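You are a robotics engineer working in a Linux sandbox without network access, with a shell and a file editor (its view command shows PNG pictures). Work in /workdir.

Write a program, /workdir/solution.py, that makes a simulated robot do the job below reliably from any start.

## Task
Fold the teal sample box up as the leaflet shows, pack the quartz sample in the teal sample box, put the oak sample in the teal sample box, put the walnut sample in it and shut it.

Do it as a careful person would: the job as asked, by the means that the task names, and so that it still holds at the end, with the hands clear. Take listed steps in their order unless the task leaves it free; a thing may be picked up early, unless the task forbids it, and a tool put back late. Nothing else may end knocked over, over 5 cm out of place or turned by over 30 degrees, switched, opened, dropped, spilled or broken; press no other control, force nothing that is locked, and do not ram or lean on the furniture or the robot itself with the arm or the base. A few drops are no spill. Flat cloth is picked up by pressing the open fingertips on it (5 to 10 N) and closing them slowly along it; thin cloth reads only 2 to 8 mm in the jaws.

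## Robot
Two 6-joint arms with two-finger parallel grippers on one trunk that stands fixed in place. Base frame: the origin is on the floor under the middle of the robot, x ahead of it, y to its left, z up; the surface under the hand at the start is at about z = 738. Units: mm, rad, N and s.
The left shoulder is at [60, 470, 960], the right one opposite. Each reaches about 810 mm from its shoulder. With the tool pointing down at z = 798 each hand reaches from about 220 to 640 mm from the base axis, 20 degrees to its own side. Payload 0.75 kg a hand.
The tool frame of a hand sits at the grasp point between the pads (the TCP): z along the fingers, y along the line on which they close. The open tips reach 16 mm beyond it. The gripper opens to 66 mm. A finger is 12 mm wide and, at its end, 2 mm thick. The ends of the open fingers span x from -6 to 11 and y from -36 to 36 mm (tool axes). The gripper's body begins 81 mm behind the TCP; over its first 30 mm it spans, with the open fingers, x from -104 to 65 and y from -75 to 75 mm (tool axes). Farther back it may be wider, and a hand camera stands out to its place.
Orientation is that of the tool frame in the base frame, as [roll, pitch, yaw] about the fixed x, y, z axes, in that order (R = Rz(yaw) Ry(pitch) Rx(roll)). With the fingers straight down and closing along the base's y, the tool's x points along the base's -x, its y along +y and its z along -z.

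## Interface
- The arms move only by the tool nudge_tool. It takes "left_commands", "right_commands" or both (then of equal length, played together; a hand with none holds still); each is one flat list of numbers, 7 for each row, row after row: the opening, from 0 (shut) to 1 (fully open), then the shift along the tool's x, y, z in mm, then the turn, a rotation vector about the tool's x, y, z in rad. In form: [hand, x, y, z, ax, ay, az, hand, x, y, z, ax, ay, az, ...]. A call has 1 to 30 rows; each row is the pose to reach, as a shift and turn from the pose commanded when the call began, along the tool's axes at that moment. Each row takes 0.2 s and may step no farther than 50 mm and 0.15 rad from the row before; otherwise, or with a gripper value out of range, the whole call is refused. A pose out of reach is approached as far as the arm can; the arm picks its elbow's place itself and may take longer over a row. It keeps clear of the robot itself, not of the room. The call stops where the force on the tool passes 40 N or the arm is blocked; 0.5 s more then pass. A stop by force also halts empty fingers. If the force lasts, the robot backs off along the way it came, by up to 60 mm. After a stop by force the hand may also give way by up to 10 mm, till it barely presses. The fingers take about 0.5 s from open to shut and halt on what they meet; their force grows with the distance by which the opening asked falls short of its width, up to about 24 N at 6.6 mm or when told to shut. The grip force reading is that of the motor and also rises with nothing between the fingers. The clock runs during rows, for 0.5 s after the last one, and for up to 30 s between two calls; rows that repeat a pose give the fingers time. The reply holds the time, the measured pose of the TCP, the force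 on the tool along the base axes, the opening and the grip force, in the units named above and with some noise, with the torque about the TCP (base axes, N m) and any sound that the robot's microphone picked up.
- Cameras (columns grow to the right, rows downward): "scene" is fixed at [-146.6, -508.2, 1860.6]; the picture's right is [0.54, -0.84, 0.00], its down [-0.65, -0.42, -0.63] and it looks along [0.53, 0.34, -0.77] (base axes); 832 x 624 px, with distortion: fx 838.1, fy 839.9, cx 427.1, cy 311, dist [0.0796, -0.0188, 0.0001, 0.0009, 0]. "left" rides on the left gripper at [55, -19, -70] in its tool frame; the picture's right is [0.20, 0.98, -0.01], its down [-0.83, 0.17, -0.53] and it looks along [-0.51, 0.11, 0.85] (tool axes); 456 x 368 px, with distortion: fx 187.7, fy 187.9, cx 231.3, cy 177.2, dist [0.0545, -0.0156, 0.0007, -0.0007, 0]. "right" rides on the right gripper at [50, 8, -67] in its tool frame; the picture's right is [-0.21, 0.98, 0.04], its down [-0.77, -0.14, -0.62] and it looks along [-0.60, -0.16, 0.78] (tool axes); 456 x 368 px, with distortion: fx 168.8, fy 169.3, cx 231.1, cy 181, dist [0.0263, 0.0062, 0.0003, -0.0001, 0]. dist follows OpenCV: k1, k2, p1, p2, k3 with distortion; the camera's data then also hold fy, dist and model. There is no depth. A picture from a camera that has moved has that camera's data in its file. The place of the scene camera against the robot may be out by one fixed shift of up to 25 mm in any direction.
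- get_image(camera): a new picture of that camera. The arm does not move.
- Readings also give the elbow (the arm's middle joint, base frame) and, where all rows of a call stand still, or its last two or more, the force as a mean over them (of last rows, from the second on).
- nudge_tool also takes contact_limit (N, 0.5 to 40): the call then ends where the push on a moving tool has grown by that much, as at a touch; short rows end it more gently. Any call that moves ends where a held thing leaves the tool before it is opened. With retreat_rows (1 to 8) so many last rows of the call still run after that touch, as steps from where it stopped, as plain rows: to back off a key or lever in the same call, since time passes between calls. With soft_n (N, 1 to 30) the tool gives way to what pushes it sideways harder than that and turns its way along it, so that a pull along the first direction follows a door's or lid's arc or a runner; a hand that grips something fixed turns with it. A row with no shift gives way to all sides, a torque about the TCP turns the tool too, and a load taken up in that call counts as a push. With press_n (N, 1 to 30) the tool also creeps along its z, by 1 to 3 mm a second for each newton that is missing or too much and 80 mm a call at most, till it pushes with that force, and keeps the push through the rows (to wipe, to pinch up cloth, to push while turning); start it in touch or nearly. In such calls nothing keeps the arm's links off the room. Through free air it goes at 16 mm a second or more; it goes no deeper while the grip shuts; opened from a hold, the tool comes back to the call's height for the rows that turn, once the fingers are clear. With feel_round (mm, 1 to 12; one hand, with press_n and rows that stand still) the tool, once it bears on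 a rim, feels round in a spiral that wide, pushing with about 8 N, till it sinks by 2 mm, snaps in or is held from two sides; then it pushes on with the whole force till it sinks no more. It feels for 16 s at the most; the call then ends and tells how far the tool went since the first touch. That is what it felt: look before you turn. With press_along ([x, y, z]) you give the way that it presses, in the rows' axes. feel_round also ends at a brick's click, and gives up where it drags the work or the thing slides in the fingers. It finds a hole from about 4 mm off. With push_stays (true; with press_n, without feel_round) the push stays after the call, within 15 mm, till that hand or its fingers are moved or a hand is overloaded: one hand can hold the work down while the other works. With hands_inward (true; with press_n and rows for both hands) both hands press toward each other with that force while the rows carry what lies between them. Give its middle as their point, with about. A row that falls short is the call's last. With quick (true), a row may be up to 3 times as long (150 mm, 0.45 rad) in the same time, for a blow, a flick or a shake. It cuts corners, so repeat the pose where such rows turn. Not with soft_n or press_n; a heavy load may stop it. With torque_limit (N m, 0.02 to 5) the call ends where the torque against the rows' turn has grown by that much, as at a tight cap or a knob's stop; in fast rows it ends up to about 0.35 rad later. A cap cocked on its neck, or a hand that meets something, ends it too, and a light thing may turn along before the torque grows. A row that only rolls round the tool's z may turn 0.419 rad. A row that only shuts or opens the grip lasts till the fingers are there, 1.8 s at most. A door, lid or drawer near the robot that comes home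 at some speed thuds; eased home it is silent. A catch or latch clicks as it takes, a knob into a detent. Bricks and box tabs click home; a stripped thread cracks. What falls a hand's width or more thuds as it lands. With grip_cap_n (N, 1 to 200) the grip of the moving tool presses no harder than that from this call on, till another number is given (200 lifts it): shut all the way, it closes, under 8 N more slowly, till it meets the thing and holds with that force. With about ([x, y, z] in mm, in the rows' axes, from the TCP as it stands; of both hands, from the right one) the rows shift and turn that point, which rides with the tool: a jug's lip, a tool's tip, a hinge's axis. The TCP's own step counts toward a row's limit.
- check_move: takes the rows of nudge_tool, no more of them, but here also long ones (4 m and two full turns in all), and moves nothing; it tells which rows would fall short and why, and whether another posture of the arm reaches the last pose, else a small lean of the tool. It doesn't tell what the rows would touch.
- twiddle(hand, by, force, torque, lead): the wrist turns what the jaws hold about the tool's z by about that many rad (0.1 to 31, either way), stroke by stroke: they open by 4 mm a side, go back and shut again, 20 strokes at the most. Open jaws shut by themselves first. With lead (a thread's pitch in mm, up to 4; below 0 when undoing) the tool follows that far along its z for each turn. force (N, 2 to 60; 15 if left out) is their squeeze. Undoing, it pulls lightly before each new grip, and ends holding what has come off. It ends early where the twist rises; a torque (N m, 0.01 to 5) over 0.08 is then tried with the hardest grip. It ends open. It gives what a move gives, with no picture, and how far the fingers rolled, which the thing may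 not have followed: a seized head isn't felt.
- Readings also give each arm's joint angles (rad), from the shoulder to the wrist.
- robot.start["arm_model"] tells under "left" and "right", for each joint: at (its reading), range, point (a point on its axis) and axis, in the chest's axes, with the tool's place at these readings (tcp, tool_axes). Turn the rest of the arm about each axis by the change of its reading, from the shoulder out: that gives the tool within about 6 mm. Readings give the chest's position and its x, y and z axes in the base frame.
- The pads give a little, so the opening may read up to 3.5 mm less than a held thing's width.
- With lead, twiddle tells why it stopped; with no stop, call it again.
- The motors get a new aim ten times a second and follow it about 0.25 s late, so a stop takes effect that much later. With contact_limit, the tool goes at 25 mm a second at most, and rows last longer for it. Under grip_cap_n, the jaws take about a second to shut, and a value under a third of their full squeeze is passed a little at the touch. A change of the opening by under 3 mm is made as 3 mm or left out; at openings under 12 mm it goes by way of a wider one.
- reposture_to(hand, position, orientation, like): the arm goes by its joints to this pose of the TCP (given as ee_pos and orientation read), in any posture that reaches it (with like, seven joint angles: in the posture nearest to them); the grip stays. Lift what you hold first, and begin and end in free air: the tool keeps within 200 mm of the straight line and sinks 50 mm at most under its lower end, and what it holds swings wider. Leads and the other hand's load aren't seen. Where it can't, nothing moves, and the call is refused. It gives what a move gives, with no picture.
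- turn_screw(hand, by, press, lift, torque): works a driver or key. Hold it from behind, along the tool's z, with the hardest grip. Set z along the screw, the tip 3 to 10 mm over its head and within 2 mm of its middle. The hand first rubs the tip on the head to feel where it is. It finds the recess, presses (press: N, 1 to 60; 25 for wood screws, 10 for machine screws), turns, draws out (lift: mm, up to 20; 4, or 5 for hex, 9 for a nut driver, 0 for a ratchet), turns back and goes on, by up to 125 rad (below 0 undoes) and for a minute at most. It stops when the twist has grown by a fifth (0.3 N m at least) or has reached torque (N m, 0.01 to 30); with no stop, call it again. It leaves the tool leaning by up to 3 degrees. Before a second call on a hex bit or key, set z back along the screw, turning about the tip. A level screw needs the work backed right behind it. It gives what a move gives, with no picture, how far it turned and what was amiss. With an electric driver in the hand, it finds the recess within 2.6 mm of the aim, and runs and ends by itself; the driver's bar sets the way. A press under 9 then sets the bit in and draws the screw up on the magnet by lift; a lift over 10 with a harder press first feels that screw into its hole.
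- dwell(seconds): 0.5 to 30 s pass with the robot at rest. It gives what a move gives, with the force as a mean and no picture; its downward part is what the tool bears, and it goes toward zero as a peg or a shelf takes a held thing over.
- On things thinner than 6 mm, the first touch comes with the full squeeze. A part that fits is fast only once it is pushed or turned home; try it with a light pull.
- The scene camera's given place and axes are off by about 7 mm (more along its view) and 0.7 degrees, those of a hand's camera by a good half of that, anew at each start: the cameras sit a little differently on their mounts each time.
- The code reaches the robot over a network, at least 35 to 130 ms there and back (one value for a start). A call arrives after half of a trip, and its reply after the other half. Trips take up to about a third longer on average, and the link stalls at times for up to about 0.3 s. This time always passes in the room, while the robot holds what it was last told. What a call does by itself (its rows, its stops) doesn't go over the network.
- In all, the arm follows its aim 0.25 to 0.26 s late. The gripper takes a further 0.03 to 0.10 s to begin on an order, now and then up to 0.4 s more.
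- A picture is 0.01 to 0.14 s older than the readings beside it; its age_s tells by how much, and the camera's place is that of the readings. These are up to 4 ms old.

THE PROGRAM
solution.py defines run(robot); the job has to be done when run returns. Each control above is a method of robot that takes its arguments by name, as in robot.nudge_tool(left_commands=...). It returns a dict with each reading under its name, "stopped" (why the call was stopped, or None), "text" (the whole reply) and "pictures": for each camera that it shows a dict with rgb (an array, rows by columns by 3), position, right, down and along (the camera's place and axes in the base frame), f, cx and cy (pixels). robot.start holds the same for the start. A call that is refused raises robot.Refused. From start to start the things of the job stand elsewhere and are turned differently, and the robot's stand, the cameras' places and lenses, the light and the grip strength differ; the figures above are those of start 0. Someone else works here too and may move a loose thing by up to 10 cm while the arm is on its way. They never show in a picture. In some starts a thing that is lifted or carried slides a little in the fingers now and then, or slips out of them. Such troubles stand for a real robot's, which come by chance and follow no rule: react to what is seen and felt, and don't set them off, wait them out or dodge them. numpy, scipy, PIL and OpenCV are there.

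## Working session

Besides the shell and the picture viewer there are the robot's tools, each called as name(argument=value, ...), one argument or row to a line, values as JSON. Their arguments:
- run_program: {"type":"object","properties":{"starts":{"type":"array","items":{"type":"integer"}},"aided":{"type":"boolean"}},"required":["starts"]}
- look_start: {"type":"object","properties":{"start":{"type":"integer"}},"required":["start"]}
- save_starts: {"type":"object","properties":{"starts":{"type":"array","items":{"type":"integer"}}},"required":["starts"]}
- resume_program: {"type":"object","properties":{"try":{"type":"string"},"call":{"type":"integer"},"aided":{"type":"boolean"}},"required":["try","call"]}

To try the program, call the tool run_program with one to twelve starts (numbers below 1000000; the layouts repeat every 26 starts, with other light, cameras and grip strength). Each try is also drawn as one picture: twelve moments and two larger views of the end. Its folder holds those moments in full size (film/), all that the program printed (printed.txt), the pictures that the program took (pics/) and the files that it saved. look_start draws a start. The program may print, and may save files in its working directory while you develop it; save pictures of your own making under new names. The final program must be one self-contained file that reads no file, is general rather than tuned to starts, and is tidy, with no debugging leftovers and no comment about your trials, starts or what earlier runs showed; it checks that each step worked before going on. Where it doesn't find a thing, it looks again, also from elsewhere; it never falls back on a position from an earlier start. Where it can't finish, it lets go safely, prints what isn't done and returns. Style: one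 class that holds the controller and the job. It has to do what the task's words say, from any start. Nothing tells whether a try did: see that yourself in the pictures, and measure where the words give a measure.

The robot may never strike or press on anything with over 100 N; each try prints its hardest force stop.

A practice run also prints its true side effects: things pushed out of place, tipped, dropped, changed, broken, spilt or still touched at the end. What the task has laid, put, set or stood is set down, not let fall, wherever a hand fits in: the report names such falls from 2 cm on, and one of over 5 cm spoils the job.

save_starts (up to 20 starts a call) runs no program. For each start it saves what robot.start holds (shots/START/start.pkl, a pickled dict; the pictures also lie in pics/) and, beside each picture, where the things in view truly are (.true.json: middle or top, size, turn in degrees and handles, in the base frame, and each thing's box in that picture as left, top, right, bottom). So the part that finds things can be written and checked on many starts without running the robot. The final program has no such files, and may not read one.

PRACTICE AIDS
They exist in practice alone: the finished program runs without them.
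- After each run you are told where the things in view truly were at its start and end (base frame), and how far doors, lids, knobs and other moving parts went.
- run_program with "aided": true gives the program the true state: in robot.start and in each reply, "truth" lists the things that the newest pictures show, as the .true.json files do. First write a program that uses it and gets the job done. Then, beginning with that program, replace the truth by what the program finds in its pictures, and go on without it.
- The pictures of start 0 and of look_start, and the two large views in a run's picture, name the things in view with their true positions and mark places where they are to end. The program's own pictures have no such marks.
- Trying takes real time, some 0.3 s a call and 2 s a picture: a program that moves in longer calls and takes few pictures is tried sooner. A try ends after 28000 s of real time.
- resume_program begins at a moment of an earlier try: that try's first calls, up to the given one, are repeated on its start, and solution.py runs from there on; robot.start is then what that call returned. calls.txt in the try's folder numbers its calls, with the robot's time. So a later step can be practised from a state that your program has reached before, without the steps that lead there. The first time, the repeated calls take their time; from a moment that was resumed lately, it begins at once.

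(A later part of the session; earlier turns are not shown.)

```bash
cd /workdir && cat kin.py cam.py motion.py
```

```text
import numpy as np
from scipy.spatial.transform import Rotation as Rot
SIDE={'left':-1.0,'right':1.0}
SHOULDER={'left':np.array([60.,470.,960.]),'right':np.array([60.,-470.,960.])}
UPPER=np.hypot(59.55,300.); KNEE=np.arctan2(59.55,300.); FORE=300.; HAND=199.7
QLO=np.array([-3.054,-1.815,0.035,-3.054,-1.832,-3.054]); QHI=np.array([3.054,1.2217,3.106,3.054,2.199,3.054])
def rx(a): c,s=np.cos(a),np.sin(a); return np.array([[1,0,0],[0,c,-s],[0,s,c]])
def ry(a): c,s=np.cos(a),np.sin(a); return np.array([[c,0,s],[0,1,0],[-s,0,c]])
def rz(a): c,s=np.cos(a),np.sin(a); return np.array([[c,-s,0],[s,c,0],[0,0,1]])
def pose(R=None,p=(0,0,0)):
    T=np.eye(4); T[:3,3]=p
    if R is not None: T[:3,:3]=R
    return T
def inv(T): return pose(T[:3,:3].T,-T[:3,:3].T@T[:3,3])
def app(T,P): return np.asarray(P,float)@T[:3,:3].T+T[:3,3]
def unit(v): v=np.asarray(v,float); return v/np.linalg.norm(v)
def rotvec(R): return Rot.from_matrix(R).as_rotvec()
def rotmat(v): return Rot.from_rotvec(v).as_matrix()
def chain(h,q):
    s=SIDE[h]; S=SHOULDER[h]
    R0=rz(s*q[0]); R1=R0@ry(q[1]); E=S+R1@[59.55,0,300.]
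    R2=R1@ry(q[2]); W=E+R2[:,2]*FORE; R3=R2@rz(s*q[3]); R4=R3@ry(q[4]); R5=R4@rz(s*q[5])
    P=np.array([S,S,E,W,W,W]); A=np.array([[0,0,s],R0[:,1],R0[:,1],s*R2[:,2],R3[:,1],s*R4[:,2]])
    return pose(R5,W+HAND*R5[:,2]),P,A
def fk(h,q): return chain(h,q)[0]
def jac(h,q,pt=(0,0,0)):
    T,P,A=chain(h,q); return np.vstack([np.cross(A,app(T,pt)-P).T,A.T])
def ik(h,T,near=None):
    """joint angles and by how many mm the wrist falls short"""
    s=SIDE[h]; w=T[:3,3]-HAND*T[:3,2]-SHOULDER[h]
    yaw=np.arctan2(w[1],w[0]); r=np.hypot(w[0],w[1]); d=np.hypot(r,w[2])
    short=d-(UPPER+FORE-1e-6); d=min(d,UPPER+FORE-1e-6)
    bend=np.arccos((d*d-UPPER**2-FORE**2)/(2*UPPER*FORE))
    q1=np.arctan2(r,w[2])-np.arctan2(FORE*np.sin(bend),UPPER+FORE*np.cos(bend))-KNEE; q2=bend+KNEE
    M=(rz(yaw)@ry(q1+q2)).T@T[:3,:3]
    b=np.arccos(np.clip(M[2,2],-1,1)); a=np.arctan2(M[1,2],M[0,2]); c=np.arctan2(M[2,1],-M[2,0])
    wrap=lambda x:(x+np.pi)%(2*np.pi)-np.pi
    opts=[np.array([s*yaw,q1,q2,s*a,b,s*c]),np.array([s*yaw,q1,q2,s*wrap(a+np.pi),-b,s*wrap(c+np.pi)])]
    q=opts[0] if near is None else min(opts,key=lambda o:np.abs(wrap(o-near)).sum())
    return q,short
def read_pose(r,h): return pose(Rot.from_euler('xyz',r[h+'_orientation']).as_matrix(),r[h+'_ee_pos'])
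def read_q(r,h): return np.array(r[h+'_joint angles'])[[0,1,3,4,5,6]]
def tool(az,tilt,roll=0):
    """fingers pointing down, tilted by tilt toward azimuth az; roll about the fingers (deg)"""
    return rz(np.radians(az))@ry(np.pi-np.radians(tilt))@rz(np.radians(roll))
def blend(A,B,u):
    return pose(A[:3,:3]@rotmat(u*rotvec(A[:3,:3].T@B[:3,:3])),A[:3,3]+u*(B[:3,3]-A[:3,3]))
import numpy as np, cv2
from kin import *
def cam_pose(p):
    R=np.array([p['right'],p['down'],p['along']],float).T
    u,_,v=np.linalg.svd(R); return pose(u@v,p['position'])
def project(p,X):
    """X in camera axes"""
    z=np.maximum(X[...,2],1e-3); x=X[...,0]/z; y=X[...,1]/z
    k1,k2,p1,p2,k3=p['dist']; r2=np.minimum(x*x+y*y,3.5)
    g=1+r2*(k1+r2*(k2+r2*k3))
    xc=np.clip(x,-2,2); yc=np.clip(y,-2,2)
    return np.stack([p['cx']+p['f']*(x*g+2*p1*xc*yc+p2*(r2+2*xc*xc)),p['cy']+p['fy']*(y*g+p1*(r2+2*yc*yc)+2*p2*xc*yc)],-1)
def rays(p,uv):
    K=np.array([[p['f'],0,p['cx']],[0,p['fy'],p['cy']],[0,0,1]])
    n=cv2.undistortPointsIter(np.asarray(uv,float).reshape(-1,1,2),K,np.array(p['dist'],float),None,None,(3,30,1e-9)).reshape(-1,2)
    return np.c_[n,np.ones(len(n))]
def rectify(p,Tcb,xr,yr,res,z=0):
    """Tcb: camera from box; picture has y to the right, x down"""
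    X,Y=np.meshgrid(np.arange(*xr,res),np.arange(*yr,res),indexing='ij')
    C=app(Tcb,np.stack([X,Y,np.full_like(X,z)],-1))
    uv=project(p,C).astype(np.float32); uv[C[...,2]<10]=-9
    return cv2.remap(p['rgb'],uv[...,0],uv[...,1],cv2.INTER_CUBIC)
import re
from cam import *
HANDS=('left','right')
TIP=pose(None,[4.0,0.0,16.0])
FRICTION=np.array([2.4,2.3,7.0,2.0,3.2,2.5])*1e-3
DRAG=np.array([0,1.64,0,0,1.,0])*1e-3
SAG=np.array([0,2.4,2.2,8.5,4.3,0])*1e-3
def gravity(h,q):
    T,P,A=chain(h,q); M=[(1,.79,P[1]+.7*(P[2]-P[1])),(2,.74,P[2]+.62*(P[3]-P[2])),(5,.85,app(T,[-4,0,-105]))]
    return sum(m*9.81e-3*(np.cross(c-P,[0,0,-1])*A).sum(1)*(np.arange(6)<=k) for k,m,c in M)
STIFF=np.array([70.,300.,310.,88.,150.,10.])
SOFTLO=QLO+[.05,.05,.5,.1,.05,.06]; SOFTHI=QHI-[.05,.06,.05,.1,.05,.06]
BODY=[[0,y,-102,29] for y in (-54,-20,20,54)]+[[-77,0,-115,40],[0,0,-150,38],[0,0,-200,40]]
FINGER=[[12,13,-60,15.9],[-12,13,-60,15.9],[0,10,-35,15.9],[1,7,-15,11],[2,3,3,6]]
OTHER={'left':'right','right':'left'}
class Halt(Exception): pass
def heading(az,tilt):
    a,t=np.radians([az,tilt]); return np.array([np.sin(t)*np.cos(a),np.sin(t)*np.sin(a),-np.cos(t)])
def orient(az,tilt,yaz):
    """fingers tilted from straight down toward az; their closing line points (seen before tilting) to yaz"""
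    a=np.radians(az)
    return rotmat(np.radians(tilt)*np.array([np.sin(a),-np.cos(a),0]))@rz(np.radians(yaz-90))@ry(np.pi)
class Motion:
    def __init__(s,robot):
        s.robot=robot; s.last=robot.start
        s.jaw={h:min(66.,s.last[h+'_gripper_width']) for h in HANDS}
        s.off={h:np.zeros(6) for h in HANDS}; s.shift={h:np.zeros(3) for h in HANDS}
        s.want={h:s.joints(h) for h in HANDS}
        s.cmd={h:fk(h,q-.77*SAG*gravity(h,q)) for h,q in s.want.items()}
        s.lean={h:np.zeros(6) for h in HANDS}
        s.bias={h:np.zeros(6) for h in HANDS}
        s.box=np.eye(4); s.floor=750.; s.clicks=0; s.rows=[]; s.carrying=False
        s.mount={h:inv(read_pose(s.last,h))@cam_pose(s.last['pictures'][h]) for h in HANDS if h in s.last['pictures']}
        s.force={h:np.zeros(3) for h in HANDS}; s.pushing=dict(s.force); s.finger_y={h:0. for h in HANDS}
    def joints(s,h):
        q=read_q(s.last,h); J=jac(h,q)[:3]
        return q+J.T@np.linalg.solve(J@J.T+np.eye(3)*100**2,np.array(s.last[h+'_ee_pos'])-fk(h,q)[:3,3])
    def arm(s,h,q):
        T,P,A=chain(h,q+s.off[h]); T[:3,3]+=s.shift[h]
        return T,P+s.shift[h],A
    def tip(s,h,q=None): return s.arm(h,s.joints(h) if q is None else q)[0]@TIP
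    def goal(s,h): return s.tip(h,s.want[h])
    def balls(s,h,q,jaw=None):
        """spheres that wrap the hand and forearm: centres, radii, last joint that moves them"""
        T,P,A=s.arm(h,q); w=(s.jaw[h] if jaw is None else jaw)/2
        L=np.array([*BODY,[*s.mount[h][:3,3]-[0,0,8],17]]+[[x,k*(w+y),z,r] for k in (1,-1) for x,y,z,r in FINGER])
        C=np.vstack([app(T,L[:,:3]),[P[3]+u*(P[2]-P[3]) for u in (.15,.3,.5)]])
        return C,np.r_[L[:,3],[34]*3],np.r_[[5]*len(L),[2]*3]
    def gaps(s,h,C,r,other):
        """clearances and the directions in which they grow"""
        d=np.c_[np.maximum(C[:,0]-185,0),0*r,np.maximum(C[:,2]-833,0)]+[1e-3,0,1e-3]; n=np.linalg.norm(d,axis=1)
        G=[(n-r-10,d/n[:,None]),(np.where(r>16,C[:,2]-r-s.floor,99),np.tile([0,0,1.],(len(r),1)))]
        if other is not None:
            D=C[:,None]-other[0]; n=np.linalg.norm(D,axis=2); g=n-r[:,None]-other[1]-10; k=g.argmin(1); i=np.arange(len(r))
            G.append((g[i,k],D[i,k]/n[i,k,None]))
        return G
    def solve(s,h,T,near,other=None,stay=3.,jaw=None,firm=(25,25,25)):
        q=near.copy(); firm=np.array(firm,float); work=[0,s.finger_y[h],0]
        for it in range(40):
            F,P,A=s.arm(h,q); F=F@TIP
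            J=[np.cross(A,app(F,work)-P).T*3,firm[:,None]*(F[:3,:3].T@A.T),stay*np.eye(6)]
            e=[3*(app(T,work)-app(F,work)),firm*rotvec(F[:3,:3].T@T[:3,:3]),stay*(near-q)]
            over=np.clip(q,SOFTLO,SOFTHI)-q; J.append(np.diag(600.*(over!=0))); e.append(600*over)
            C,r,j=s.balls(h,q,jaw); worst=0
            for g,n in s.gaps(h,C,r,other):
                for i in np.where(g<0)[0]:
                    J.append(1.5*(np.cross(A,C[i]-P)@n[i]*(np.arange(6)<=j[i]))[None]); e.append([-1.5*g[i]]); worst=max(worst,-g[i])
            J=np.vstack(J); d=np.linalg.solve(J.T@J+np.eye(6)*(20+it*it*2),J.T@np.concatenate(e))
            q=q+d*min(1,.25/(abs(d).max()+1e-12))
            if abs(d).max()<2e-4: break
        miss=max(np.linalg.norm(e[0])/3,worst/3,abs(over).max()*100)
        return q,miss,np.linalg.norm(e[1])/25
    def best(s,h,T,other=None):
        out=[]
        for b in (1,-1):
            q=ik(h,T@inv(TIP))[0]
            if b<0: q[3:]=(q[3]%(2*np.pi))-np.pi,-q[4],(q[5]%(2*np.pi))-np.pi
            q,miss,turn=s.solve(h,T,np.clip(q-s.off[h],SOFTLO,SOFTHI),other,stay=.3)
            out.append((miss+3*turn+.15*abs(q[3])+.03*abs(q[5]),miss,q))
        _,miss,q=min(out,key=lambda o:o[0])
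        if miss>2: raise Halt(f'{h} cannot reach {T[:3,3].round()} {q.round(2)} {miss:.1f}')
        return q
    def command(s,h,q,lean,F):
        """the pose to ask for so that the soft joints come to q and push with the force F"""
        g=gravity(h,q); push=jac(h,q+s.off[h],TIP[:3,3]+[0,s.finger_y[h],0])[:3].T@F*1e-3/STIFF
        return fk(h,np.clip(q+(FRICTION+DRAG*abs(g))*lean-SAG*g-s.bias[h]+push,QLO,QHI))
    def play(s,Q,jaws=None,rate=5,gentle=False,later=False,**kw):
        n=len(next(iter(Q.values())))
        for k in range(n):
            row={}
            for h in Q:
                q=Q[h][k]; step=q-s.want[h]; d=s.force[h]-s.pushing[h]
                s.lean[h]=np.clip(s.lean[h]+(np.clip(step/.0003,-.17,.17) if gentle else step/.0015),-1,1)
                s.pushing[h]=s.pushing[h]+d/min(n-k,np.linalg.norm(d)//rate+1); s.want[h]=q
                if jaws and h in jaws: s.jaw[h]=jaws[h][k]
                row[h]=s.command(h,q,s.lean[h],s.pushing[h]),s.jaw[h]
            s.rows.append(row)
        if not later: s.send(**kw)
    def send(s,**kw):
        rows,s.rows=s.rows,[]; slips=0
        while rows:
            fine=[{h:(s.cmd[h],0) for h in rows[0]}]
            for new in rows:
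                old=fine[-1]; n=max(int(max(np.linalg.norm(D[:3,3])/48,np.linalg.norm(rotvec(D[:3,:3]))/.14))+1 for h in new for D in [inv(old[h][0])@new[h][0]])
                fine+=[{h:(blend(old[h][0],T,(i+1)/n),w) for h,(T,w) in new.items()} for i in range(n)]
            call=fine[1:31]
            s.last=s.robot.nudge_tool(**{h+'_commands':[float(x) for r in call for D in [inv(s.cmd[h])@r[h][0]] for x in (r[h][1]/66,*D[:3,3],*rotvec(D[:3,:3]))] for h in call[0]},**kw)
            text,stop=s.last['text'],s.last['stopped']; m=re.search(r'stopped in row (\d+)',text) or re.search(r'arm can: row (\d+)',text); done=int(m.group(1)) if m else len(call)
            s.clicks+=sum(l.count('click') for l in text.split('\n') if 'heard' in l)
            for h in call[0]:
                s.cmd[h]=fine[done][h][0]
                if stop: q=s.joints(h); s.cmd[h]=fk(h,q-.75*SAG*gravity(h,q))
            s.note('move'); rows=fine[done+1:]
            if stop and 'left the tool' in stop and not s.carrying and slips<5: rows=rows or fine[-1:]; slips+=1
            elif m or stop:
                for h in call[0]: s.want[h]=s.joints(h)
                raise Halt(stop or [l for l in text.split('\n') if 'arm can' in l][0])
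    def resync(s):
        """in free air, take the commanded poses from where the hands are"""
        for h in HANDS: s.want[h]=s.joints(h); s.cmd[h]=s.command(h,s.want[h],s.lean[h],s.pushing[h])
    def felt(s,h):
        """force that the fingertip exerts, from how far the joints with little friction are bent"""
        q=s.joints(h); bend=ik(h,s.cmd[h],q)[0]+SAG*gravity(h,q)-q; w=1/np.array([.25,3.9,2.3,.35,1.,.06])
        J=jac(h,q+s.off[h],TIP[:3,3]+[0,s.finger_y[h],0])[:3].T*1e-3
        return np.linalg.lstsq(J*w[:,None],STIFF*bend*w,rcond=None)[0]
    def note(s,*a,**k): pass
    def path(s,speed=60,hold=0,jaw=None,rate=5,gentle=False,later=False,**P):
        """straight lines through tip poses (base frame), lists of equal length"""
        P={h:[s.goal(h)]+(list(v) if isinstance(v,list) else [v]) for h,v in P.items()}
        Q={h:[s.want[h]] for h in P}
        for k in range(1,len(next(iter(P.values())))):
            n=max(int(max(np.linalg.norm(v[k][:3,3]-v[k-1][:3,3])/(speed*.2),np.linalg.norm(rotvec(v[k][:3,:3].T@v[k-1][:3,:3]))/np.clip(speed*.0015,.04,.125)))+1 for v in P.values())
            for i in range(n):
                for h,v in P.items():
                    o=OTHER[h]; q,miss,turn=s.solve(h,blend(v[k-1],v[k],(i+1)/n),Q[h][-1],s.balls(o,Q[o][-1] if o in Q else s.want[o]),stay=8.)
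                    if miss>2: raise Halt(f'{h} cannot reach {v[k][:3,3].round()} {q.round(2)} {miss:.1f}')
                    Q[h].append(q)
        parts=np.max([abs(np.diff(q,axis=0)).max(1) for q in Q.values()],0)//.2+1
        Q={h:[a+(b-a)*(i+1)/n for a,b,n in zip(q,q[1:],parts) for i in range(int(n))]+q[-1:]*hold for h,q in Q.items()}
        s.play(Q,{h:np.r_[np.linspace(s.jaw[h],w,len(Q[h])-hold+1)[1:],[w]*hold] for h,w in (jaw or {}).items()},rate,gentle,later)
    def swing(s,**T):
        """joint-space move"""
        E={}
        for h in T:
            o=OTHER[h]; E[h]=s.best(h,T[h],s.balls(o,E.get(o,s.want[o])) if o in E or o not in T else None)
        n=2
        for h in T:
            F=[fk(h,s.want[h]+u*(E[h]-s.want[h])) for u in np.linspace(0,1,9)]
            n=max(n,int(8*1.57*max(max(np.linalg.norm(a[:3,3]-b[:3,3])/36,np.linalg.norm(rotvec(a[:3,:3].T@b[:3,:3]))/.125) for a,b in zip(F,F[1:])))+2)
        s.play({h:[s.want[h]+(.5-.5*np.cos(np.pi*(i+1)/n))*(E[h]-s.want[h]) for i in range(n)] for h in T})
    def settle(s,*hands,tol=1.0):
        for k in range(4):
            Q={}
            for h in hands:
                if np.linalg.norm(s.tip(h)[:3,3]-s.goal(h)[:3,3])>tol:
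                    q=s.joints(h); Q[h]=[s.want[h]]; e=q-s.want[h]
                    s.bias[h]=np.clip(s.bias[h]+.7*e,-.04,.04); s.want[h]=s.want[h]+np.sign(e)*np.maximum(abs(e)-.001,0)
            if not Q: return
            s.play(Q)
    def grip(s,h,w,rows=3,**kw):
        s.jaw[h]=w; s.play({h:[s.want[h]]*rows},**kw)
        return s.last[h+'_gripper_width']
    def at(s,p,R,y=0): return s.box@pose(R,np.array(p,float)-R[:,1]*y)
```

```bash
cd /workdir && cat job.py
```

```text
from sight import *
WORK=(419.,0.)
AHEAD,LEFT,UP=np.eye(3)
CREASE=230.
POKES={'Rs':('right',-60,(-.23,.62,-.75),(0,.6,-.8),(-45,-48)),'Ls':('right',10,(.22,.2,-.95),(0,.15,-1),(55,18)),'fw':('right',0,(.15,.25,-.95),(0,.3,-.95),(0,50)),
 'Rw':('left',208,(-.24,-.3,-.92),(0,-.3,-.95),(-55,190)),'Lw':('left',208,(.24,-.3,-.92),(0,-.3,-.95),(45,180)),'flap':('left',0,(.3,-.24,-.92),(.2,0,-1),(0,170))}
class Job(Sight):
    def reachable(s,h,p,yaz,least=0):
        """pose with the tip at p, tilted away from the shoulder no more than the reach asks"""
        d=p-SHOULDER[h]; r=np.hypot(*d[:2]); az=np.degrees(np.arctan2(d[1],d[0]))
        return pose(orient(az,max(least,np.degrees(np.arcsin(np.clip((r-555)/215,0,.8)))),yaz),p)
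    def drag(s,target):
        up=lambda z:pose(None,[0,0,z]); spots={}
        far=lambda h,p:max(np.linalg.norm((app(B,p)-SHOULDER[h])[:2]) for B in (s.box,target))
        for h in HANDS:
            p=np.array([0,(-125 if s.fold['Rs']<20 else -55) if h=='right' else 250,1.5]); p[0]=np.clip(330-app(s.box,p)[0],-25,70)
            if far(h,p)<690: spots[h]=p
        if len(spots)<2:
            p=np.array([0,65,1.5]); spots={min(HANDS,key=lambda h:far(h,p)):p}
        for h in HANDS: s.jaw[h]=0.
        on=lambda h,u,z=0:up(z)@s.reachable(h,app(blend(s.box,target,u),spots[h]),90+20*SIDE[h])
        s.swing(**{h:on(h,0,70) if h in spots else pose(orient(0,0,90+20*SIDE[h]),[300,-300*SIDE[h],950]) for h in HANDS})
        s.path(speed=100,**{h:on(h,0) for h in spots})
        for h in spots: s.force[h]=-13*UP
        s.path(hold=2,**{h:on(h,0) for h in spots}); end={h:(on(h,1)+s.tip(h)-s.goal(h))[:3,3] for h in spots}
        short=lambda h:(end[h]-s.tip(h)[:3,3])*[1,1,0]
        for h in spots: s.force[h]=-13*UP+3*short(h)/(np.linalg.norm(short(h))+4)
        s.path(speed=80,**{h:[on(h,u) for u in (.25,.5,.75,1)] for h in spots})
        for k in range(6):
            if max(np.linalg.norm(short(h)) for h in spots)<3: break
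            for h in spots: s.force[h]=s.force[h]+3*short(h)/(np.linalg.norm(short(h))+7)
            s.path(hold=1,**{h:on(h,1) for h in spots})
        for h in spots: s.force[h]=np.zeros(3)
        s.path(hold=2,**{h:on(h,1) for h in spots})
        s.path(speed=150,**{h:on(h,1,130) for h in spots})
        for h in HANDS: s.jaw[h]=66.
    def centre_blank(s):
        for k in range(4):
            target=pose(None,[*WORK,s.box[2,3]]); D=inv(target)@s.box
            if k and abs(D[0,3])<7 and abs(D[1,3])<12 and abs(D[1,0])<.035: break
            s.drag(target); views=s.overview(); s.box=s.rough(views)[0]; s.locate(views)
        return s.survey(views)
    def spot(s,h,p,yaz=None):
        """nearly upright shut fingers with their end at p (box frame)"""
        T=s.reachable(h,app(s.box,p),90+20*SIDE[h] if yaz is None else yaz)
        return lift(T,4.5*abs(T[2,0]))
    def press(s,h,T,force=20):
        s.path(speed=120,**{h:lift(T,12)}); s.path(**{h:lift(T,1)}); s.force[h]=-force*UP; s.grip(h,0,4)
    def unpin(s,h):
        G=s.goal(h); s.force[h]=0*UP; s.grip(h,s.jaw[h],4); s.path(speed=150,**{h:[lift(G,z) for z in (3,7,12,110)]})
    def finger(s,p,R,out,jaw=66):
        """hand pose that puts the lowest corner of the open finger on the side 'out' at p (box frame)"""
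        return s.at(np.add(p,[0,0,4.5*abs(R[2,0])]),R,(jaw/2-.4)*np.sign(R[:,1]@out))
    def push(s,h,F):
        F=s.box[:3,:3]@np.array(F,float); s.force[h]=F; o=OTHER[h]
        if s.force[o][2]: s.force[o]=np.r_[-.4*F[:2],s.force[o][2]]
    def both(s,h,P,**kw):
        o=OTHER[h]; s.path(**kw,**{h:P,o:[s.goal(o)]*len(P)})
    def stand_back(s):
        s.jaw={h:66. for h in HANDS}
        s.swing(**{h:s.at([-20,30-125*SIDE[h],150],orient(90*SIDE[h],35,90-75*SIDE[h])) for h in HANDS})
    def inspect(s,*hinges):
        s.stand_back(); s.moved=hinges; s.measure(s.look())
    def lift_edge(s,h,c,out,length,R,push):
        """raise a flat panel by pushing a fingertip's corner against its cut edge; tells whether the corner held"""
        way=lambda a:turn(out,UP,a); at=lambda a,r,z:s.finger(c+(length+r)*way(a)+z*UP,R,out); first=min(push,11)
        s.path(speed=120,later=True,**{h:at(0,7,12)}); s.path(speed=25,**{h:[at(0,6,1),at(0,4,-3),at(0,-1,-3)]})
        s.push(h,-first*out); s.both(h,[at(0,-1,-3)],hold=2); z=-3-s.lag(h)[2]
        radial=3*s.box[:3,:3].T@unit((s.goal(h)[:3,3]-SHOULDER[h])*[1,1,0])
        s.push(h,-first*out+1.5*UP+radial); s.both(h,[at(0,-1,z+1)],speed=max(z+4,1)/2.4,gentle=True,rate=.13)
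        held=lambda:s.lag(h)@s.box[:3,:3]@out<8+length/25; a=0
        if held():
            for a,bend,speed in ((6,200,.17),(15,380,.3),(32,300,.4)):
                s.push(h,-push*way(a-3)+bend/length*way(a+90)+radial); s.both(h,[at(a,-1,z)],speed=length*speed,rate=.1,later=a<32)
        good=held(); s.push(h,0*UP); s.both(h,[at(a,r,z) for r in (3,10,20)])
        return good
    def fold_flat(s,name,h,along,z0,z1,pin,most,push=16):
        """fold a panel that lies on the table up and far over, so that it stays upright"""
        _,c,out,P=PANELS[name]; out=np.array([*out,0.]); edge=abs(np.cross(out,UP)); c=np.array([*c,0.])+along*edge; o=OTHER[h]
        length={'fw':108,'bw':235}.get(name) or (np.array(P)@out[:2]).max()-c@out; way=lambda a:turn(out,UP,a); s.tag=name; bend=CREASE/length
        low=-edge*np.sign(edge@z0); hand=lambda a:facing(unit(z0)+min(a/80,1)*(unit(z1)-unit(z0)),low)
        def at(a,extra=0):
            R=hand(a); d=unit(unit(edge*(R[:,2]@edge)-R[:,2])+.07*out); E=c+length*way(a)-1.5*way(a+90)
            return s.finger(E+extra*out-(d*min(12,(E[2]+1)/d[2]) if d@way(a+90)>0 else 12*way(a)),R,out)
        s.finger_y[h]=32.6*np.sign(hand(0)[:,1]@out); s.jaw={h:66.,o:0.}; P=s.pin_pose(o,pin); s.swing(**{o:lift(P,80),h:lift(at(s.fold[name],8),70)}); s.press(o,P,26)
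        if s.fold[name]>10 or s.lift_edge(h,c,out,length,facing(z0,low-.45*out),push):
            a=max(s.fold[name],8); s.path(speed=120,**{h:lift(at(a,10),12)}); s.path(speed=30,**{h:[at(a,10),at(a,-2)]})
            s.push(h,-4*out); s.both(h,[at(a,-2)],hold=1)
            for b in np.linspace(a,most,int((most-a)/35)+2)[1:]:
                s.push(h,bend*way(b+80)-3*out*(b<70)); s.both(h,[at(x,-2*(b<70)) for x in np.linspace(a,b,5)[1:]]); a=b
            for k in range(3*(most>140)):
                s.bear(h,s.box[:3,:3]@way(a+90),16); s.grip(h,66,2)
            s.push(h,0*UP); s.both(h,[at(x) for x in np.linspace(most,.4*most,7)[1:]])
        s.path(speed=120,**{h:lift(s.goal(h),70)}); s.finger_y[h]=0.; s.unpin(o)
    def pin_pose(s,h,p):
        return s.at([*p,4],facing([.05,.55*SIDE[h],-1],[0,-SIDE[h],0]) if p[0] and p[1]<100 else facing([.1,.35*SIDE[h],-1],[0,SIDE[h],0]))
    def lag(s,h):
        p=[0,s.finger_y[h],0]; return app(s.goal(h),p)-app(s.tip(h),p)
    def bring(s,x,y):
        for k in range(4):
            target=pose(None,[x,y,s.box[2,3]]); D=inv(target)@s.box
            if abs(D[0,3])<12 and abs(D[1,3])<20 and abs(D[1,0])<.09: return
            s.tag='bring'; s.drag(target); s.inspect()
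        raise Halt('box does not slide')
    def bear(s,h,n,most):
        """raise the push along n (base frame) by what the tip's lag asks"""
        J=jac(h,s.want[h]+s.off[h],TIP[:3,3]+[0,s.finger_y[h],0])[:3]; lag=s.lag(h)@n
        s.force[h]=n*np.clip(np.linalg.norm(s.force[h])+lag/((n@J)**2/STIFF*1e-3).sum(),0,most)
    def fold_ear(s,name,most):
        side,c,out,_=PANELS[name]; k=PANELS[side][2][0]; out=np.array([*out,0.]); h='left' if out[1]>0 else 'right'; o=OTHER[h]; s.tag=name
        c=np.array([k*91.5,c[1],28]); way=lambda a:turn(out,-k*AHEAD,a)
        at=lambda a:s.spot(h,c+40*way(a)-12*way(a+90),90)
        G=s.at([k*91.5,-out[1]*25,28],facing([0,out[1]*(.6 if k>0 else .3),-1],[0,SIDE[o],0]))
        s.jaw={h:0.,o:50.}; a=s.fold[name]-20; s.swing(**{o:lift(G,60),h:lift(at(a),60)}); s.path(speed=100,**{o:G,h:at(a)})
        s.grip(o,0,1); s.force[o]=-8*UP; s.grip(o,0,2)
        s.path(**{h:[at(x) for x in np.linspace(a,most,12)[1:]]},hold=3)
        s.path(**{h:[at(x) for x in np.linspace(most,70,6)[1:]]})
        s.force[o]=0*UP; s.grip(o,0,2); s.grip(o,50,1); s.path(speed=120,**{g:lift(s.goal(g),70) for g in HANDS})
    def roll_front(s,r=21):
        h,o='right','left'; s.tag='roll'; hand=lambda lean:facing(turn(-UP,LEFT,lean),-AHEAD)
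        at=lambda p,lean,w=40:s.at(p,hand(lean),w/2); foot=-96.5*LEFT; top=foot+LEFT+51*UP; brow=top+6*LEFT; way=lambda a:turn(-LEFT,UP,a)
        a=s.fold['fw']-15; P=s.pin_pose(o,(0,50)); s.jaw={h:40.,o:0.}; start=foot+(58+r)*way(a)
        s.swing(**{o:lift(P,80),h:at(start+[0,-50,90],35)}); s.press(o,P)
        s.path(speed=120,**{h:[at(start-50*LEFT,35),at(start,35)]})
        s.push(h,3*LEFT); s.both(h,[at(foot+(58+r)*way(b)-3*way(b+90),35) for b in np.linspace(a,92,5)[1:]])
        for b,F in ((120,(0,5,-4)),(145,(0,3.5,-7)),(147,(0,-1,-7)),(155,(0,-2,-9)),(168,(0,-2,-10)),(180,(0,-2,-10))):
            s.push(h,F); s.both(h,[at(top+(7+r)*way(b)-2.5*way(b+90),35-(b-90)/7)],speed=20,rate=2)
        for b,lean in ((15,22),(30,20),(45,15),(60,10),(75,5),(88,0)):
            p=brow+r*way(180+b)-1.5*way(b+270); w=(p[1]+98)/np.cos(np.radians(lean))+3-b/15
            s.push(h,11*way(b+260)*UP-2*LEFT*(1-b/45)); s.both(h,[at(p,lean,w)],speed=20,jaw={h:w})
        s.grip(h,0,3); s.grip(h,14,2); s.both(h,[at([0,-93,9],0,0)],speed=30); s.push(h,0*UP); s.grip(h,0,3); s.unpin(o)
        if s.clicks<2:
            T=s.at([-68,-91,56],facing([.2,-.5,-.85],LEFT)); s.path(right=s.at([3,-93,11],facing([-.3,0,-1],-AHEAD))); s.grip(h,12,2)
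            s.swing(left=lift(T,40)); s.path(left=lift(T,2))
            for F in (10,18,24,28):
                s.force[o]=-F*UP; s.path(left=lift(T,-F/6),hold=2)
                if F>10: s.grip(h,0,3); s.grip(h,13,3)
                if s.clicks>1: break
            s.unpin(o)
        s.grip(h,40); s.path(speed=120,**{h:lift(s.goal(h),100)})
    def let_go(s):
        for h in HANDS: s.force[h]=0*UP; s.finger_y[h]=0.; s.jaw[h]=max(s.jaw[h],25.)
        for h in HANDS:
            rise=s.box[2,3]+140-s.goal(h)[2,3]
            try: s.path(**{h:[lift(s.goal(h),z) for z in (2,4,max(rise,5))]})
            except Halt: pass
        s.resync()
    def attempt(s,hinges,step,*args):
        try: step(*args)
        except Halt as e: s.say('   HALT',e); s.let_go()
        s.inspect(*hinges)
    def crease(s,name,most,aim,least,place):
        """fold a panel far enough over that it springs back to about the angle aim"""
        full=0
        for push in (1,1,.85,1.05,.9,.7,1,.8,1.05,1):
            s.bring(*place)
            if name in POKES: s.attempt([name],s.fold_flat,name,*POKES[name],most,push*{'fw':14,'Ls':18}.get(name,21))
            else: s.attempt([name],s.fold_ear,name,most)
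            if s.fold[name]>.7*aim:
                full+=1; most=min(most+1.3*(aim-s.fold[name]),185)
                if s.fold[name]>(aim-4 if full<3 else least): return
        raise Halt(f'{name} does not fold')
    def fold_box(s):
        s.crease('Rs',166,90,75,WORK); s.crease('Ls',166,90,75,WORK); s.mark()
        for n in ('Rfe','Lfe'): s.crease(n,168,90,80,WORK)
        s.mark(); s.crease('fw',110,45,35,WORK); s.mark()
        s.attempt(['fw','wt','iw'],s.roll_front); s.mark()
        if s.fold['iw']+s.fold['wt']<165: raise Halt('front')
        for n in ('Rbe','Lbe'): s.crease(n,170,91,78,WORK)
        s.mark()
        for n in ('Rw','Lw'): s.crease(n,162,92,82,(415,-105))
        s.mark(); s.crease('flap',110,57,48,(415,-105)); s.mark()
        s.attempt(['bw','lid'],s.lift_lid); s.attempt(['bw','lid'],s.raise_back); s.mark()
    def on_lid(s,wall,lid,r,off=2):
        return 96.6*LEFT+51*turn(LEFT,UP,wall)+r*turn(LEFT,UP,wall+lid)+off*turn(LEFT,UP,wall+lid-90)
    def lift_lid(s):
        """bend the back wall up by the lid's near wing, so that the fingers fit under the lid"""
        h,o='left','right'; s.tag='lift'; P=s.pin_pose(o,(-30,0)); b,l=s.fold['bw'],s.fold['lid']
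        at=lambda b,l:s.at(s.on_lid(b,l,75,-18)-85*AHEAD,facing([0,(b+l)/170,-1],LEFT))
        s.jaw={h:40.,o:0.}; s.swing(**{o:lift(P,90),h:lift(at(b,l),70)}); s.press(o,P,18); s.path(speed=100,**{h:at(b,l)}); s.grip(h,0,1)
        s.path(**{h:[at(a,l+3) for a in np.linspace(b,66,7)[1:]]}); s.path(**{h:[at(a,l) for a in (52,38,24)]})
        s.grip(h,40,1); s.path(speed=120,**{h:lift(s.goal(h),80)}); s.unpin(o)
    def behind(s,p,tilt):
        return s.at(p,facing(turn(-UP,-LEFT,tilt),LEFT))
    def stand_lid(s,pin):
        h,o='left','right'; start=s.on_lid(s.fold['bw'],s.fold['lid'],183)-[0,15,22]; tilt=min(70,45+.42*start[2]); s.jaw={h:50.,o:0.}
        s.path(speed=150,left=lift(s.goal(h),110)); s.swing(**{o:lift(pin,70),h:s.behind([0,380,240],tilt)}); s.press(o,pin,14)
        s.path(speed=120,left=[s.behind([0,380,start[2]],tilt),s.behind(start,tilt)])
        for c in ((45,20,150),(60,20,130),(75,22,100),(90,22,70)): s.path(left=s.behind(s.on_lid(*c),70))
    def raise_back(s):
        s.tag='bw'; s.stand_lid(s.at([0,-25,3],facing([.1,.45,-1],-AHEAD)))
        s.path(speed=100,left=[s.behind(p,70) for p in ((0,200,90),(0,340,120),(0,340,260),(0,200,280))]); s.unpin('right')
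    def shut_lid(s,r=70):
        h,o='left','right'; s.tag='shut'; horn=lambda lean,y,z:s.at([0,y,z],facing(turn(-UP,LEFT,lean),-AHEAD)); s.stand_lid(horn(60,-82,55)); s.mark()
        def lower(*angles):
            for a in angles:
                s.force[h]=s.box[:3,:3]@(-2*LEFT+3*turn(-LEFT,-UP,a)); s.path(speed=30,left=s.behind(s.on_lid(90,a,r),70-(a-22)*.35))
        lower(35,50,62)
        s.force[o]=s.box[:3,:3]@[0,-1,-8]
        for lean in (48,36,24): s.path(speed=30,right=horn(lean,-82,48+lean/9))
        lower(70,77,84)
        s.force[o]=s.force[h]=0*UP; s.path(left=s.tip(h),right=s.goal(o),hold=2); s.path(right=[horn(30,-88,62),horn(40,-110,90)])
        s.path(right=[horn(40,-70,100),horn(40,-70,60)],left=[s.goal(h),lift(s.goal(h),40)])
        s.path(speed=15,right=horn(40,-70,51)); s.unpin(h); s.unpin(o)
def facing(z,edge):
    """fingers along z, their inner faces along the direction edge"""
    z=unit(z); c=unit(np.cross(z,edge)); return np.c_[np.cross(c,z),c,z]
def lift(T,z): return pose(None,[0,0,z])@T
def turn(a,b,deg): return np.cos(np.radians(deg))*a+np.sin(np.radians(deg))*b
```

```bash
cd /workdir && cat sight.py dev.py; cat vf.sh v.sh; cat tools/lg.py tools/off.py
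```

```text
from motion import *
from scipy.ndimage import map_coordinates
def both(half): return half+[(-x,y) for x,y in half[::-1]]
PANELS={'base':(None,0,0,both([(91.5,-96.5),(91.5,96.6)])),
 'fw':('base',(0,-96.5),(0,-1),both([(92.5,-147.5),(92.5,-96.5)])),
 'wt':('fw',(0,-147.5),(0,-1),both([(89,-154.5),(89,-147.5)])),
 'iw':('wt',(0,-154.5),(0,-1),both([(33,-204.5),(34,-207.4),(66,-207.4),(67,-204.5),(85.6,-204.5),(88.5,-154.5)])),
 'bw':('base',(0,96.6),(0,1),both([(90.5,96.6),(90.5,147.7)])),
 'lid':('bw',(0,147.7),(0,1),both([(87,147.7),(87,330.7)])),
 'flap':('lid',(0,330.7),(0,1),both([(80.9,330.7),(69.1,373)]))}
for n,k in (('L',-1),('R',1)):
    m=lambda P:[(k*x,y) for x,y in P][::k]
    PANELS[n+'s']=('base',(k*91.5,0),(k,0),m([(91.5,-93),(142.5,-93),(142.5,93),(91.5,93)]))
    PANELS[n+'fe']=(n+'s',(0,-93),(0,-1),m([(94.3,-153.2),(131,-153),(140.4,-133.7),(140.6,-93),(94.3,-93)]))
    PANELS[n+'be']=(n+'s',(0,93),(0,1),m([(94.3,93),(140.6,93),(140,132.5),(130.5,151.3),(94.3,151.6)]))
    PANELS[n+'w']=('lid',(k*87,0),(k,0),m([(87,154),(99.8,158.2),(111.2,169.8),(120.1,184),(128,200),(128,306.8),(87,323)]))
CORNER=np.array([8.7,32.6,16.])
CAMERAS=(*HANDS,'scene')
def tealness(rgb):
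    c=rgb.astype(np.float32); return (c[...,1]+.4*c[...,2]-1.4*c[...,0])/(c.sum(-1)+30)
def twist(x): return pose(rotmat(x[3:6]*1e-3),x[:3])
class Sight(Motion):
    def __init__(s,robot):
        super().__init__(robot)
        s.cal={'scene':np.zeros(7),'left':np.zeros(16),'right':np.zeros(16)}
        m=np.zeros((3600,2400),np.uint8)
        for _,_,_,P in PANELS.values(): cv2.fillPoly(m,[np.int32(np.round((np.array(P)+[300,370])*4))],1)
        for x in (-68,33): m[int((370-91.5)*4):(370-87)*4,(300+x)*4:(335+x)*4]=0
        s.outline=(cv2.distanceTransform(1-m,cv2.DIST_L2,0)-cv2.distanceTransform(m,cv2.DIST_L2,0))[::4,::4]/4+.12
    def look(s,*cams):
        views=[]
        for c in cams or CAMERAS:
            r=s.robot.get_image(camera=c); s.note('pic',r,cam=c); views.append(s.view(c,r['pictures'][c]))
        return views
    def view(s,c,p):
        v=dict(p,cam=c)
        if c in HANDS:
            q=read_q(s.last,c); T=cam_pose(p)@inv(s.mount[c]); F=fk(c,q); J=jac(c,q)*np.repeat([1,200],3)[:,None]
            v['q']=q+np.linalg.solve(J.T@J+400*np.eye(6),J.T@np.r_[T[:3,3]-F[:3,3],200*rotvec(T[:3,:3]@F[:3,:3].T)])
        rgb=cv2.GaussianBlur(p['rgb'].astype(np.float32),(0,0),.6); t=tealness(cv2.GaussianBlur(rgb,(0,0),.8))
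        v['teal']=t>.15; v['wood']=(t<-.02)&(rgb[...,0]>60)
        grow=lambda m,n:cv2.dilate(m.astype(np.float32),np.ones((n,n)))
        near=v['wood']&(grow(v['teal'],15)>0); v['rim']=np.zeros((0,3))
        if near.sum()>50:
            w=unit(np.median(rgb[near],0)); d=np.median(rgb[v['teal']],0); a=rgb@(d-w*(d@w)); a=a/np.maximum(grow(cv2.blur(a,(3,3)),7),1)-.5
            ok=(grow(v['teal'],5)>0)&(grow(v['wood'],7)>0); uv=[]
            for dy,dx in ((0,1),(1,0)):
                b=np.roll(a,(-dy,-dx),(0,1)); y,x=np.nonzero((ok&(a*b<0))[2:-2,2:-2]); y+=2; x+=2
                u=a[y,x]/(a[y,x]-b[y,x]); uv.append(np.c_[x+dx*u,y+dy*u])
            uv=np.vstack(uv)
            if len(uv)>40: v['rim']=rays(p,uv[::3])
        return v
    def corners(s,h,v,rgb):
        """where the outer corners of the open fingertips show in a hand's picture"""
        out=[]; grey=cv2.GaussianBlur(rgb.astype(np.float32)[...,1],(0,0),.5)
        for k in (1,-1):
            c,end,back=project(v,app(inv(s.mount[h]),(CORNER+[[0,0,0],[-8,0,0],[4,6,-16]])*[1,k,1])); d=unit(unit(c-back)+unit(c-end)); n=np.array([-d[1],d[0]])
            for size in (30,14,8):
                A,B=np.meshgrid(*[np.linspace(-size,size,121)]*2,indexing='ij'); G=np.float32(c+A[...,None]*d+B[...,None]*n)
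                g=cv2.remap(grey,G[...,0],G[...,1],cv2.INTER_LINEAR); dark=np.percentile(g[:20],15)
                lab=cv2.connectedComponents(np.uint8(g<.5*(dark+np.median(g[90:,30:91]))))[1]; m=lab==np.bincount(lab[:20].ravel(),minlength=2)[1:].argmax()+1
                a,b=(A+.5*B)[m].max(),(A-.5*B)[m].max(); c=c+d*(a+b)/2+n*(a-b)
            out.append(c)
        return np.array(out)
    def eye(s,v,x=None):
        c=v['cam']; x=s.cal[c] if x is None else x
        return (pose(None,x[13:])@fk(c,v['q']+x[7:13]*1e-3)@s.mount[c] if c in HANDS else cam_pose(v))@twist(x)
    def rough(s,views):
        """pose of the flat blank by matching its shape on a map of the table"""
        M=sum(rectify(dict(v,rgb=np.float32(v['teal'])-.7*np.float32(v['wood'])),inv(s.eye(v)),(-200,1100),(-900,1000),8.,s.box[2,3]) for v in views)
        X,Y=np.meshgrid(*[np.arange(-400,401,8.)]*2,indexing='ij'); best=[]
        for a in np.radians(np.arange(-180,180,4)):
            c,n=np.cos(a),np.sin(a); T=map_coordinates(s.outline,[c*Y-n*X+370,c*X+n*Y+300],order=0,cval=9)<0
            _,top,_,(j,i)=cv2.minMaxLoc(cv2.matchTemplate(M,np.float32(T),cv2.TM_CCORR)); best.append((top/T.sum(),a,200+8*i,-500+8*j))
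        top,a,x,y=max(best)
        return pose(rz(a),[x,y,s.box[2,3]]),top
    def misfit(s,v,T):
        """how far (px) the teal rim in a view lies from the flat blank's outline; T: camera in box frame"""
        D=v['rim']@T[:3,:3].T; k=(1.5-T[2,3])/np.minimum(D[:,2],-.05); P=T[:2,3]+k[:,None]*D[:,:2]
        return map_coordinates(s.outline,[P[:,1]+370,P[:,0]+300],order=1,mode='nearest',output=float)/(k/v['f']+.5)
    def descend(s,f,x,spread,scales,mean=0):
        for c in scales:
            r=f(x); J=np.array([f(x+e*.2)-f(x-e*.2) for e in np.eye(len(x))]).T/.4
            w=1/(1+(r/c)**2)**2/(c*c*4); H=J.T@(J*w[:,None])+np.diag(1/spread**2)
            x=x-np.linalg.solve(H,J.T@(w*r)+(x-mean)/spread**2)
        return x
    def calibrate(s,views,scales=(8,6,4,3,2,2,1.5,1.5,1.5)):
        tips={h:[(V[0],s.corners(h,V[0],np.mean([v['rgb'] for v in V],0)))] for h in HANDS for V in [[v for v in views if v['cam']==h]]}
        views=[v for v in views if len(v['rim'])]; B=s.box; part={'scene':slice(4,11),'left':slice(11,27),'right':slice(27,43)}
        box=lambda x:B@pose(rz(x[3]*1e-3),x[:3]); memo={}
        def f(x):
            out=[]
            for c in CAMERAS:
                key=(c,*x[:4],*x[part[c]])
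                if key not in memo: memo[key]=[s.misfit(v,inv(box(x))@s.eye(v,x[part[c]]))-x[part[c]][6] for v in views if v['cam']==c]+[
                    np.tile(np.ravel(project(v,app(inv(s.mount[c]@twist(x[part[c]])),CORNER*[[1,1,1],[1,-1,1]]))-uv)*.1,1000) for v,uv in tips.get(c,[])]
                out+=memo[key]
            return np.concatenate(out)
        spread=np.array([1e3]*4+[20]*3+[10]*3+[.3]+([4]*3+[6]*3+[.3]+[30]*3+[60]*3+[4]*3)*2,float)
        x=s.descend(f,np.r_[np.zeros(4),np.concatenate([s.cal[c] for c in part])],spread,scales)
        s.box=box(x); s.cal={c:x[part[c]] for c in CAMERAS}; s.off={h:s.cal[h][7:13]*1e-3 for h in HANDS}; s.shift={h:s.cal[h][13:] for h in HANDS}; s.floor=s.box[2,3]+8
        return [np.mean(abs(s.misfit(v,inv(s.box)@s.eye(v)))<1) for v in views]
    def overview(s):
        s.swing(**{h:pose(orient(0,0,90+20*SIDE[h]),[270,-200*SIDE[h],1080]) for h in HANDS})
        return s.look()
    def find_blank(s):
        s.box=pose(None,[0,0,740.]); views=s.overview(); s.box,top=s.rough(views)
        s.calibrate(views,(40,30,25,20,15,12,10,8,6,4,3,2,2))
        return s.survey(views,((90,35,40,260),(90,15,90,190),(130,25,170,260)))
    def survey(s,views,stands=((130,25,170,260),(20,30,140,240),(90,15,90,190),(90,35,40,260),(30,10,-10,240),(0,0,90,300))):
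        for az,tilt,yaz,far in stands:
            T={}
            for h in HANDS:
                k=SIDE[h]; R=orient(k*az,tilt,90+k*(yaz-90)); aim=app(s.box,[0,-110 if k>0 else 260,0])
                p=aim-R@app(s.mount[h]@pose(),far*unit([0,-.3,1])); p[0]=np.clip(p[0],280,500); p[2]=max(p[2],s.box[2,3]+110)
                mid=app(s.box,[0,75,0])[1]; p[1]=mid-k*max(k*(mid-p[1]),150)
                w=p-215*R[:,2]-SHOULDER[h]; p-=w*max(0,1-560/np.linalg.norm(w)); T[h]=pose(R,p)
            s.swing(**T); views+=s.look(*HANDS)
        return s.calibrate(views)
    def locate(s,views,scales=(20,14,10,7,5,3,2,1.5,1.5)):
        views=[v for v in views if len(v['rim'])]; B=s.box; E=[s.eye(v) for v in views]
        box=lambda x:B@pose(rz(x[2]*1e-3),[*x[:2],0])
        f=lambda x:np.concatenate([s.misfit(v,inv(box(x))@e)-s.cal[v['cam']][6] for v,e in zip(views,E)])
        x=s.descend(f,np.zeros(3),np.full(3,1e3),scales); s.box=box(x)
        return np.mean(abs(f(x))<1.5)
import pickle,time,os,sys,traceback
from job import *
np.set_printoptions(linewidth=200,suppress=True,precision=1)
SHORT={'left side':'Ls','right side':'Rs','left front ear':'Lfe','right front ear':'Rfe','left back ear':'Lbe','right back ear':'Rbe','front wall':'fw','wall top':'wt','inner wall':'iw','back wall':'bw','lid':'lid','left lid wing':'Lw','right lid wing':'Rw','lid flap':'flap'}
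class Dev:
    calls=0; quiet=False; gauge=np.eye(4)
    def settle(s,*a,**k):
        q=s.quiet; s.quiet=True; super().settle(*a,**k); s.quiet=q
    def begin(s):
        s.f=open('log.pkl','wb'); s.txt=open('log.txt','w'); s.tag=''; s.shown={}; s.prev={}
        pickle.dump(dict(kind='start',r=s.robot.start),s.f)
    def say(s,*a): print(*a,file=s.txt,flush=True)
    def angles(s,r=None):
        return {SHORT[t['name'][16:]]:t['now'] for t in (r or s.last).get('truth',[]) if 'now' in t}
    def true_box(s,r=None):
        th={t['name'][16:]:t for t in (r or s.last).get('truth',[]) if t['name'].startswith('teal')}
        M={'':(0,0),'left side':(-91.5,0),'right side':(91.5,0),'front wall':(0,-96.5),'back wall':(0,96.6)}
        ks=[k for k in M if k in th]
        if len(ks)<2: return None
        A=np.array([[*M[k],0] for k in ks]); B=np.array([th[k].get('pivot',th[k]['centre']) for k in ks]); a=A-A.mean(0); b=B-B.mean(0)
        y=np.arctan2((a[:,0]*b[:,1]-a[:,1]*b[:,0]).sum(),(a[:,:2]*b[:,:2]).sum()); s.tilt=th.get('',{}).get('tilt')
        return s.gauge@pose(rz(y),B.mean(0)-rz(y)@A.mean(0))
    def state(s): return {k:v for k,v in s.__dict__.items() if k not in('quiet','robot','f','txt','last','views','outline')}
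    def note(s,kind,r=None,**k):
        s.calls+=1
        pickle.dump(dict(kind=kind,r=r or s.last,last=s.last,state=s.state(),n=s.calls,**k),s.f); s.f.flush()
        if kind=='move': s.things={}
        s.seen.update(s.angles(r)); s.things.update({t['name']:t for t in (r or s.last).get('truth',[])})
        if kind!='move': return
        out=f'{s.calls} {s.tag}'
        for h in HANDS:
            I=inv(s.box); p=(I@s.tip(h))[:3,3]; g=(I@s.goal(h))[:3,3]
            key=np.r_[p,g,s.last[h+'_gripper_width'],s.felt(h)/2]
            if h in s.prev and abs(key-s.prev[h]).max()<1: continue
            s.prev[h]=key
            out+=' %s(%.0f %.0f %.1f|%.0f %.0f %.0f|w%.0f F%.0f %.0f %.0f)'%(h[0].upper(),*p,*(p-g),s.last[h+'_gripper_width'],*(I[:3,:3]@s.felt(h)))
        A=s.angles(); B=s.true_box()
        if B is not None:
            D=inv(s.box)@B; A.update(bx=D[0,3],by=D[1,3],bz=D[2,3],byaw=np.degrees(np.arctan2(D[1,0],D[0,0])),tilt=s.tilt or 0)
        for n,a in A.items():
            if abs(a-s.shown.get(n,0))>=1.8: out+=f' {n}={a:.0f}'; s.shown[n]=a
        for l in s.last['text'].split('\n'):
            if not l.startswith(('left_','right_','t:','chest','stops so')) and 'allow' not in l: out+=' !'+l[:200]
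        s.line=out.replace('-0 ','0 ').replace('-0|','0|')
        if not s.quiet or '!' in out or (s.quiet==2 and '=' in out): s.say(s.line)
    def mark(s):
        pickle.dump(dict(kind='mark',last=s.last,state=s.state(),n=s.calls),s.f); s.f.flush(); s.say(s.calls,'MARK')
    def snap(s,*cams):
        for c in cams or ('scene',):
            r=s.robot.get_image(camera=c); s.note('pic',r,cam=c)
    def restore(s,run,call):
        sys.path.insert(0,'/workdir/tools'); from lg import load
        import glob
        E=[e for d in glob.glob(f'/workdir/runs/{run}*') for e in load(os.path.basename(d)) if e.get('n')==call or (call is None and 'n' in e)][::-1]
        e=min(E,key=lambda e:sum(abs(np.array(e['last'][k])-s.last[k]).sum() for k in ('left_ee_pos','right_ee_pos'))+.1*abs(e['last']['t']-s.last['t'])); s.__dict__.update(e['state']); s.shown={}; s.prev={}
        s.say('restored',np.array(e['last']['left_ee_pos'])-s.last['left_ee_pos'],np.array(e['last']['right_ee_pos'])-s.last['right_ee_pos'])
class X(Dev,Job):
    def __init__(s,robot):
        super().__init__(robot); s.begin(); s.fold={n:0. for n in PANELS}; s.seen={}; s.things={}
    def measure(s,views):
        s.fold.update(s.seen); s.box=s.true_box(dict(truth=list(s.things.values()))); s.say('   fold',{k:round(v) for k,v in s.fold.items() if abs(v)>1.5},'box',s.box[:3,3],round(np.degrees(np.arctan2(s.box[1,0],s.box[0,0])),1))
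    def known(s):
        s.off={'left':np.array([42.6,15,-12,-124.3,1,-6.1])*1e-3,'right':np.array([5.8,2,5,7.2,-34,56.8])*1e-3}
        c,y=pickle.load(open('/workdir/shots/poses.pkl','rb'))[1]; s.box=pose(rz(y),c)
def guarded(job,cls=None):
    def run(robot):
        s=(cls or X)(robot)
        try: job(s)
        except Exception as e:
            s.say('9999 EXC',repr(e)[:300],[(f.name,f.lineno) for f in traceback.extract_tb(e.__traceback__)][1:])
            s.snap('scene')
    return run
#!/bin/bash
# vf.sh [run]: short history (changes at each inspection) of every start of a run
r=${1:-$(ls /workdir/runs | sort -V | tail -1)}; for d in $(ls -d /workdir/runs/${r%%_*}_* | sort -V); do echo "== $(basename $d)"; python3 - $d/log.txt <<'P'
import sys,re
old={}; n=0; tag=''; out=[]
for l in open(sys.argv[1]):
    m=re.match(r'(\d+) (\S*)',l)
    if m: n=m.group(1); tag=m.group(2) if m.group(2)!='MARK' else tag
    if l.startswith('   fold'):
        d=eval(l[l.index('{'):l.index('}')+1]); out.append(tag+':'+','.join((k if k!=tag else '')+str(d.get(k,0)) for k in {**old,**d,**({tag:0} if tag in('Rs','Ls','Rw','Lw','fw','flap') else {})} if abs(d.get(k,0)-old.get(k,0))>2 or k==tag)); old=d
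    elif 'MARK' in l: out.append(f'[{n}]')
    elif 'HALT' in l or 'EXC' in l or l.startswith('   >'): out.append(f'<{n} {l.strip()[:170]}>')
    elif 'heard' in l: out.append('('+l[l.index('heard')+7:].strip()[:30]+')')
print(' '.join(out))
P
done
#!/bin/bash
# v.sh [first last cams]: log of the newest run and its contact sheet
r=$(ls -d /workdir/runs/*/ | sort -V | tail -1); r=$(basename $r); echo $r
awk -v a=${1:-0} -v b=${2:-99999} '{if($1+0>0)n=$1+0; if(n>=a&&n<=b)print}' /workdir/runs/$r/log.txt | cut -c1-700
cd /workdir/tools; python3 show.py $r ${1:-0} ${2:-99999} $3 2>&1 | tail -1
import pickle,sys,glob
sys.path.insert(0,'/workdir')
def load(run):
    out=[]
    p=glob.glob(f'/workdir/runs/{run}*/log.pkl')[0] if not glob.glob(f'/workdir/runs/{run}/log.pkl') else f'/workdir/runs/{run}/log.pkl'
    with open(p,'rb') as f:
        while True:
            try: out.append(pickle.load(f))
            except (EOFError,pickle.UnpicklingError): return out
from lg import *
from plot import *
from dev import *
class Fake:
    def __init__(s,start): s.start=start
def offline(run,cls=Sight,first=0,last=1e9):
    L=load(run); st=L[0]['r']
    if 'left' not in st.get('pictures',{}) or L[1]['n']>1: st=pickle.load(open(f"/workdir/shots/{glob.glob(f'/workdir/runs/{run}*')[0].split('start')[1]}/start.pkl",'rb'))
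    s=cls(Fake(st)); V=[]
    for e in L[1:]:
        if e['n']>last: break
        s.last=e['last']; s.__dict__.update(e['state'])
        if e['kind']=='pic' and e['n']>=first: V.append(dict(s.view(e['cam'],e['r']['pictures'][e['cam']]),e=e))
    return s,V
```

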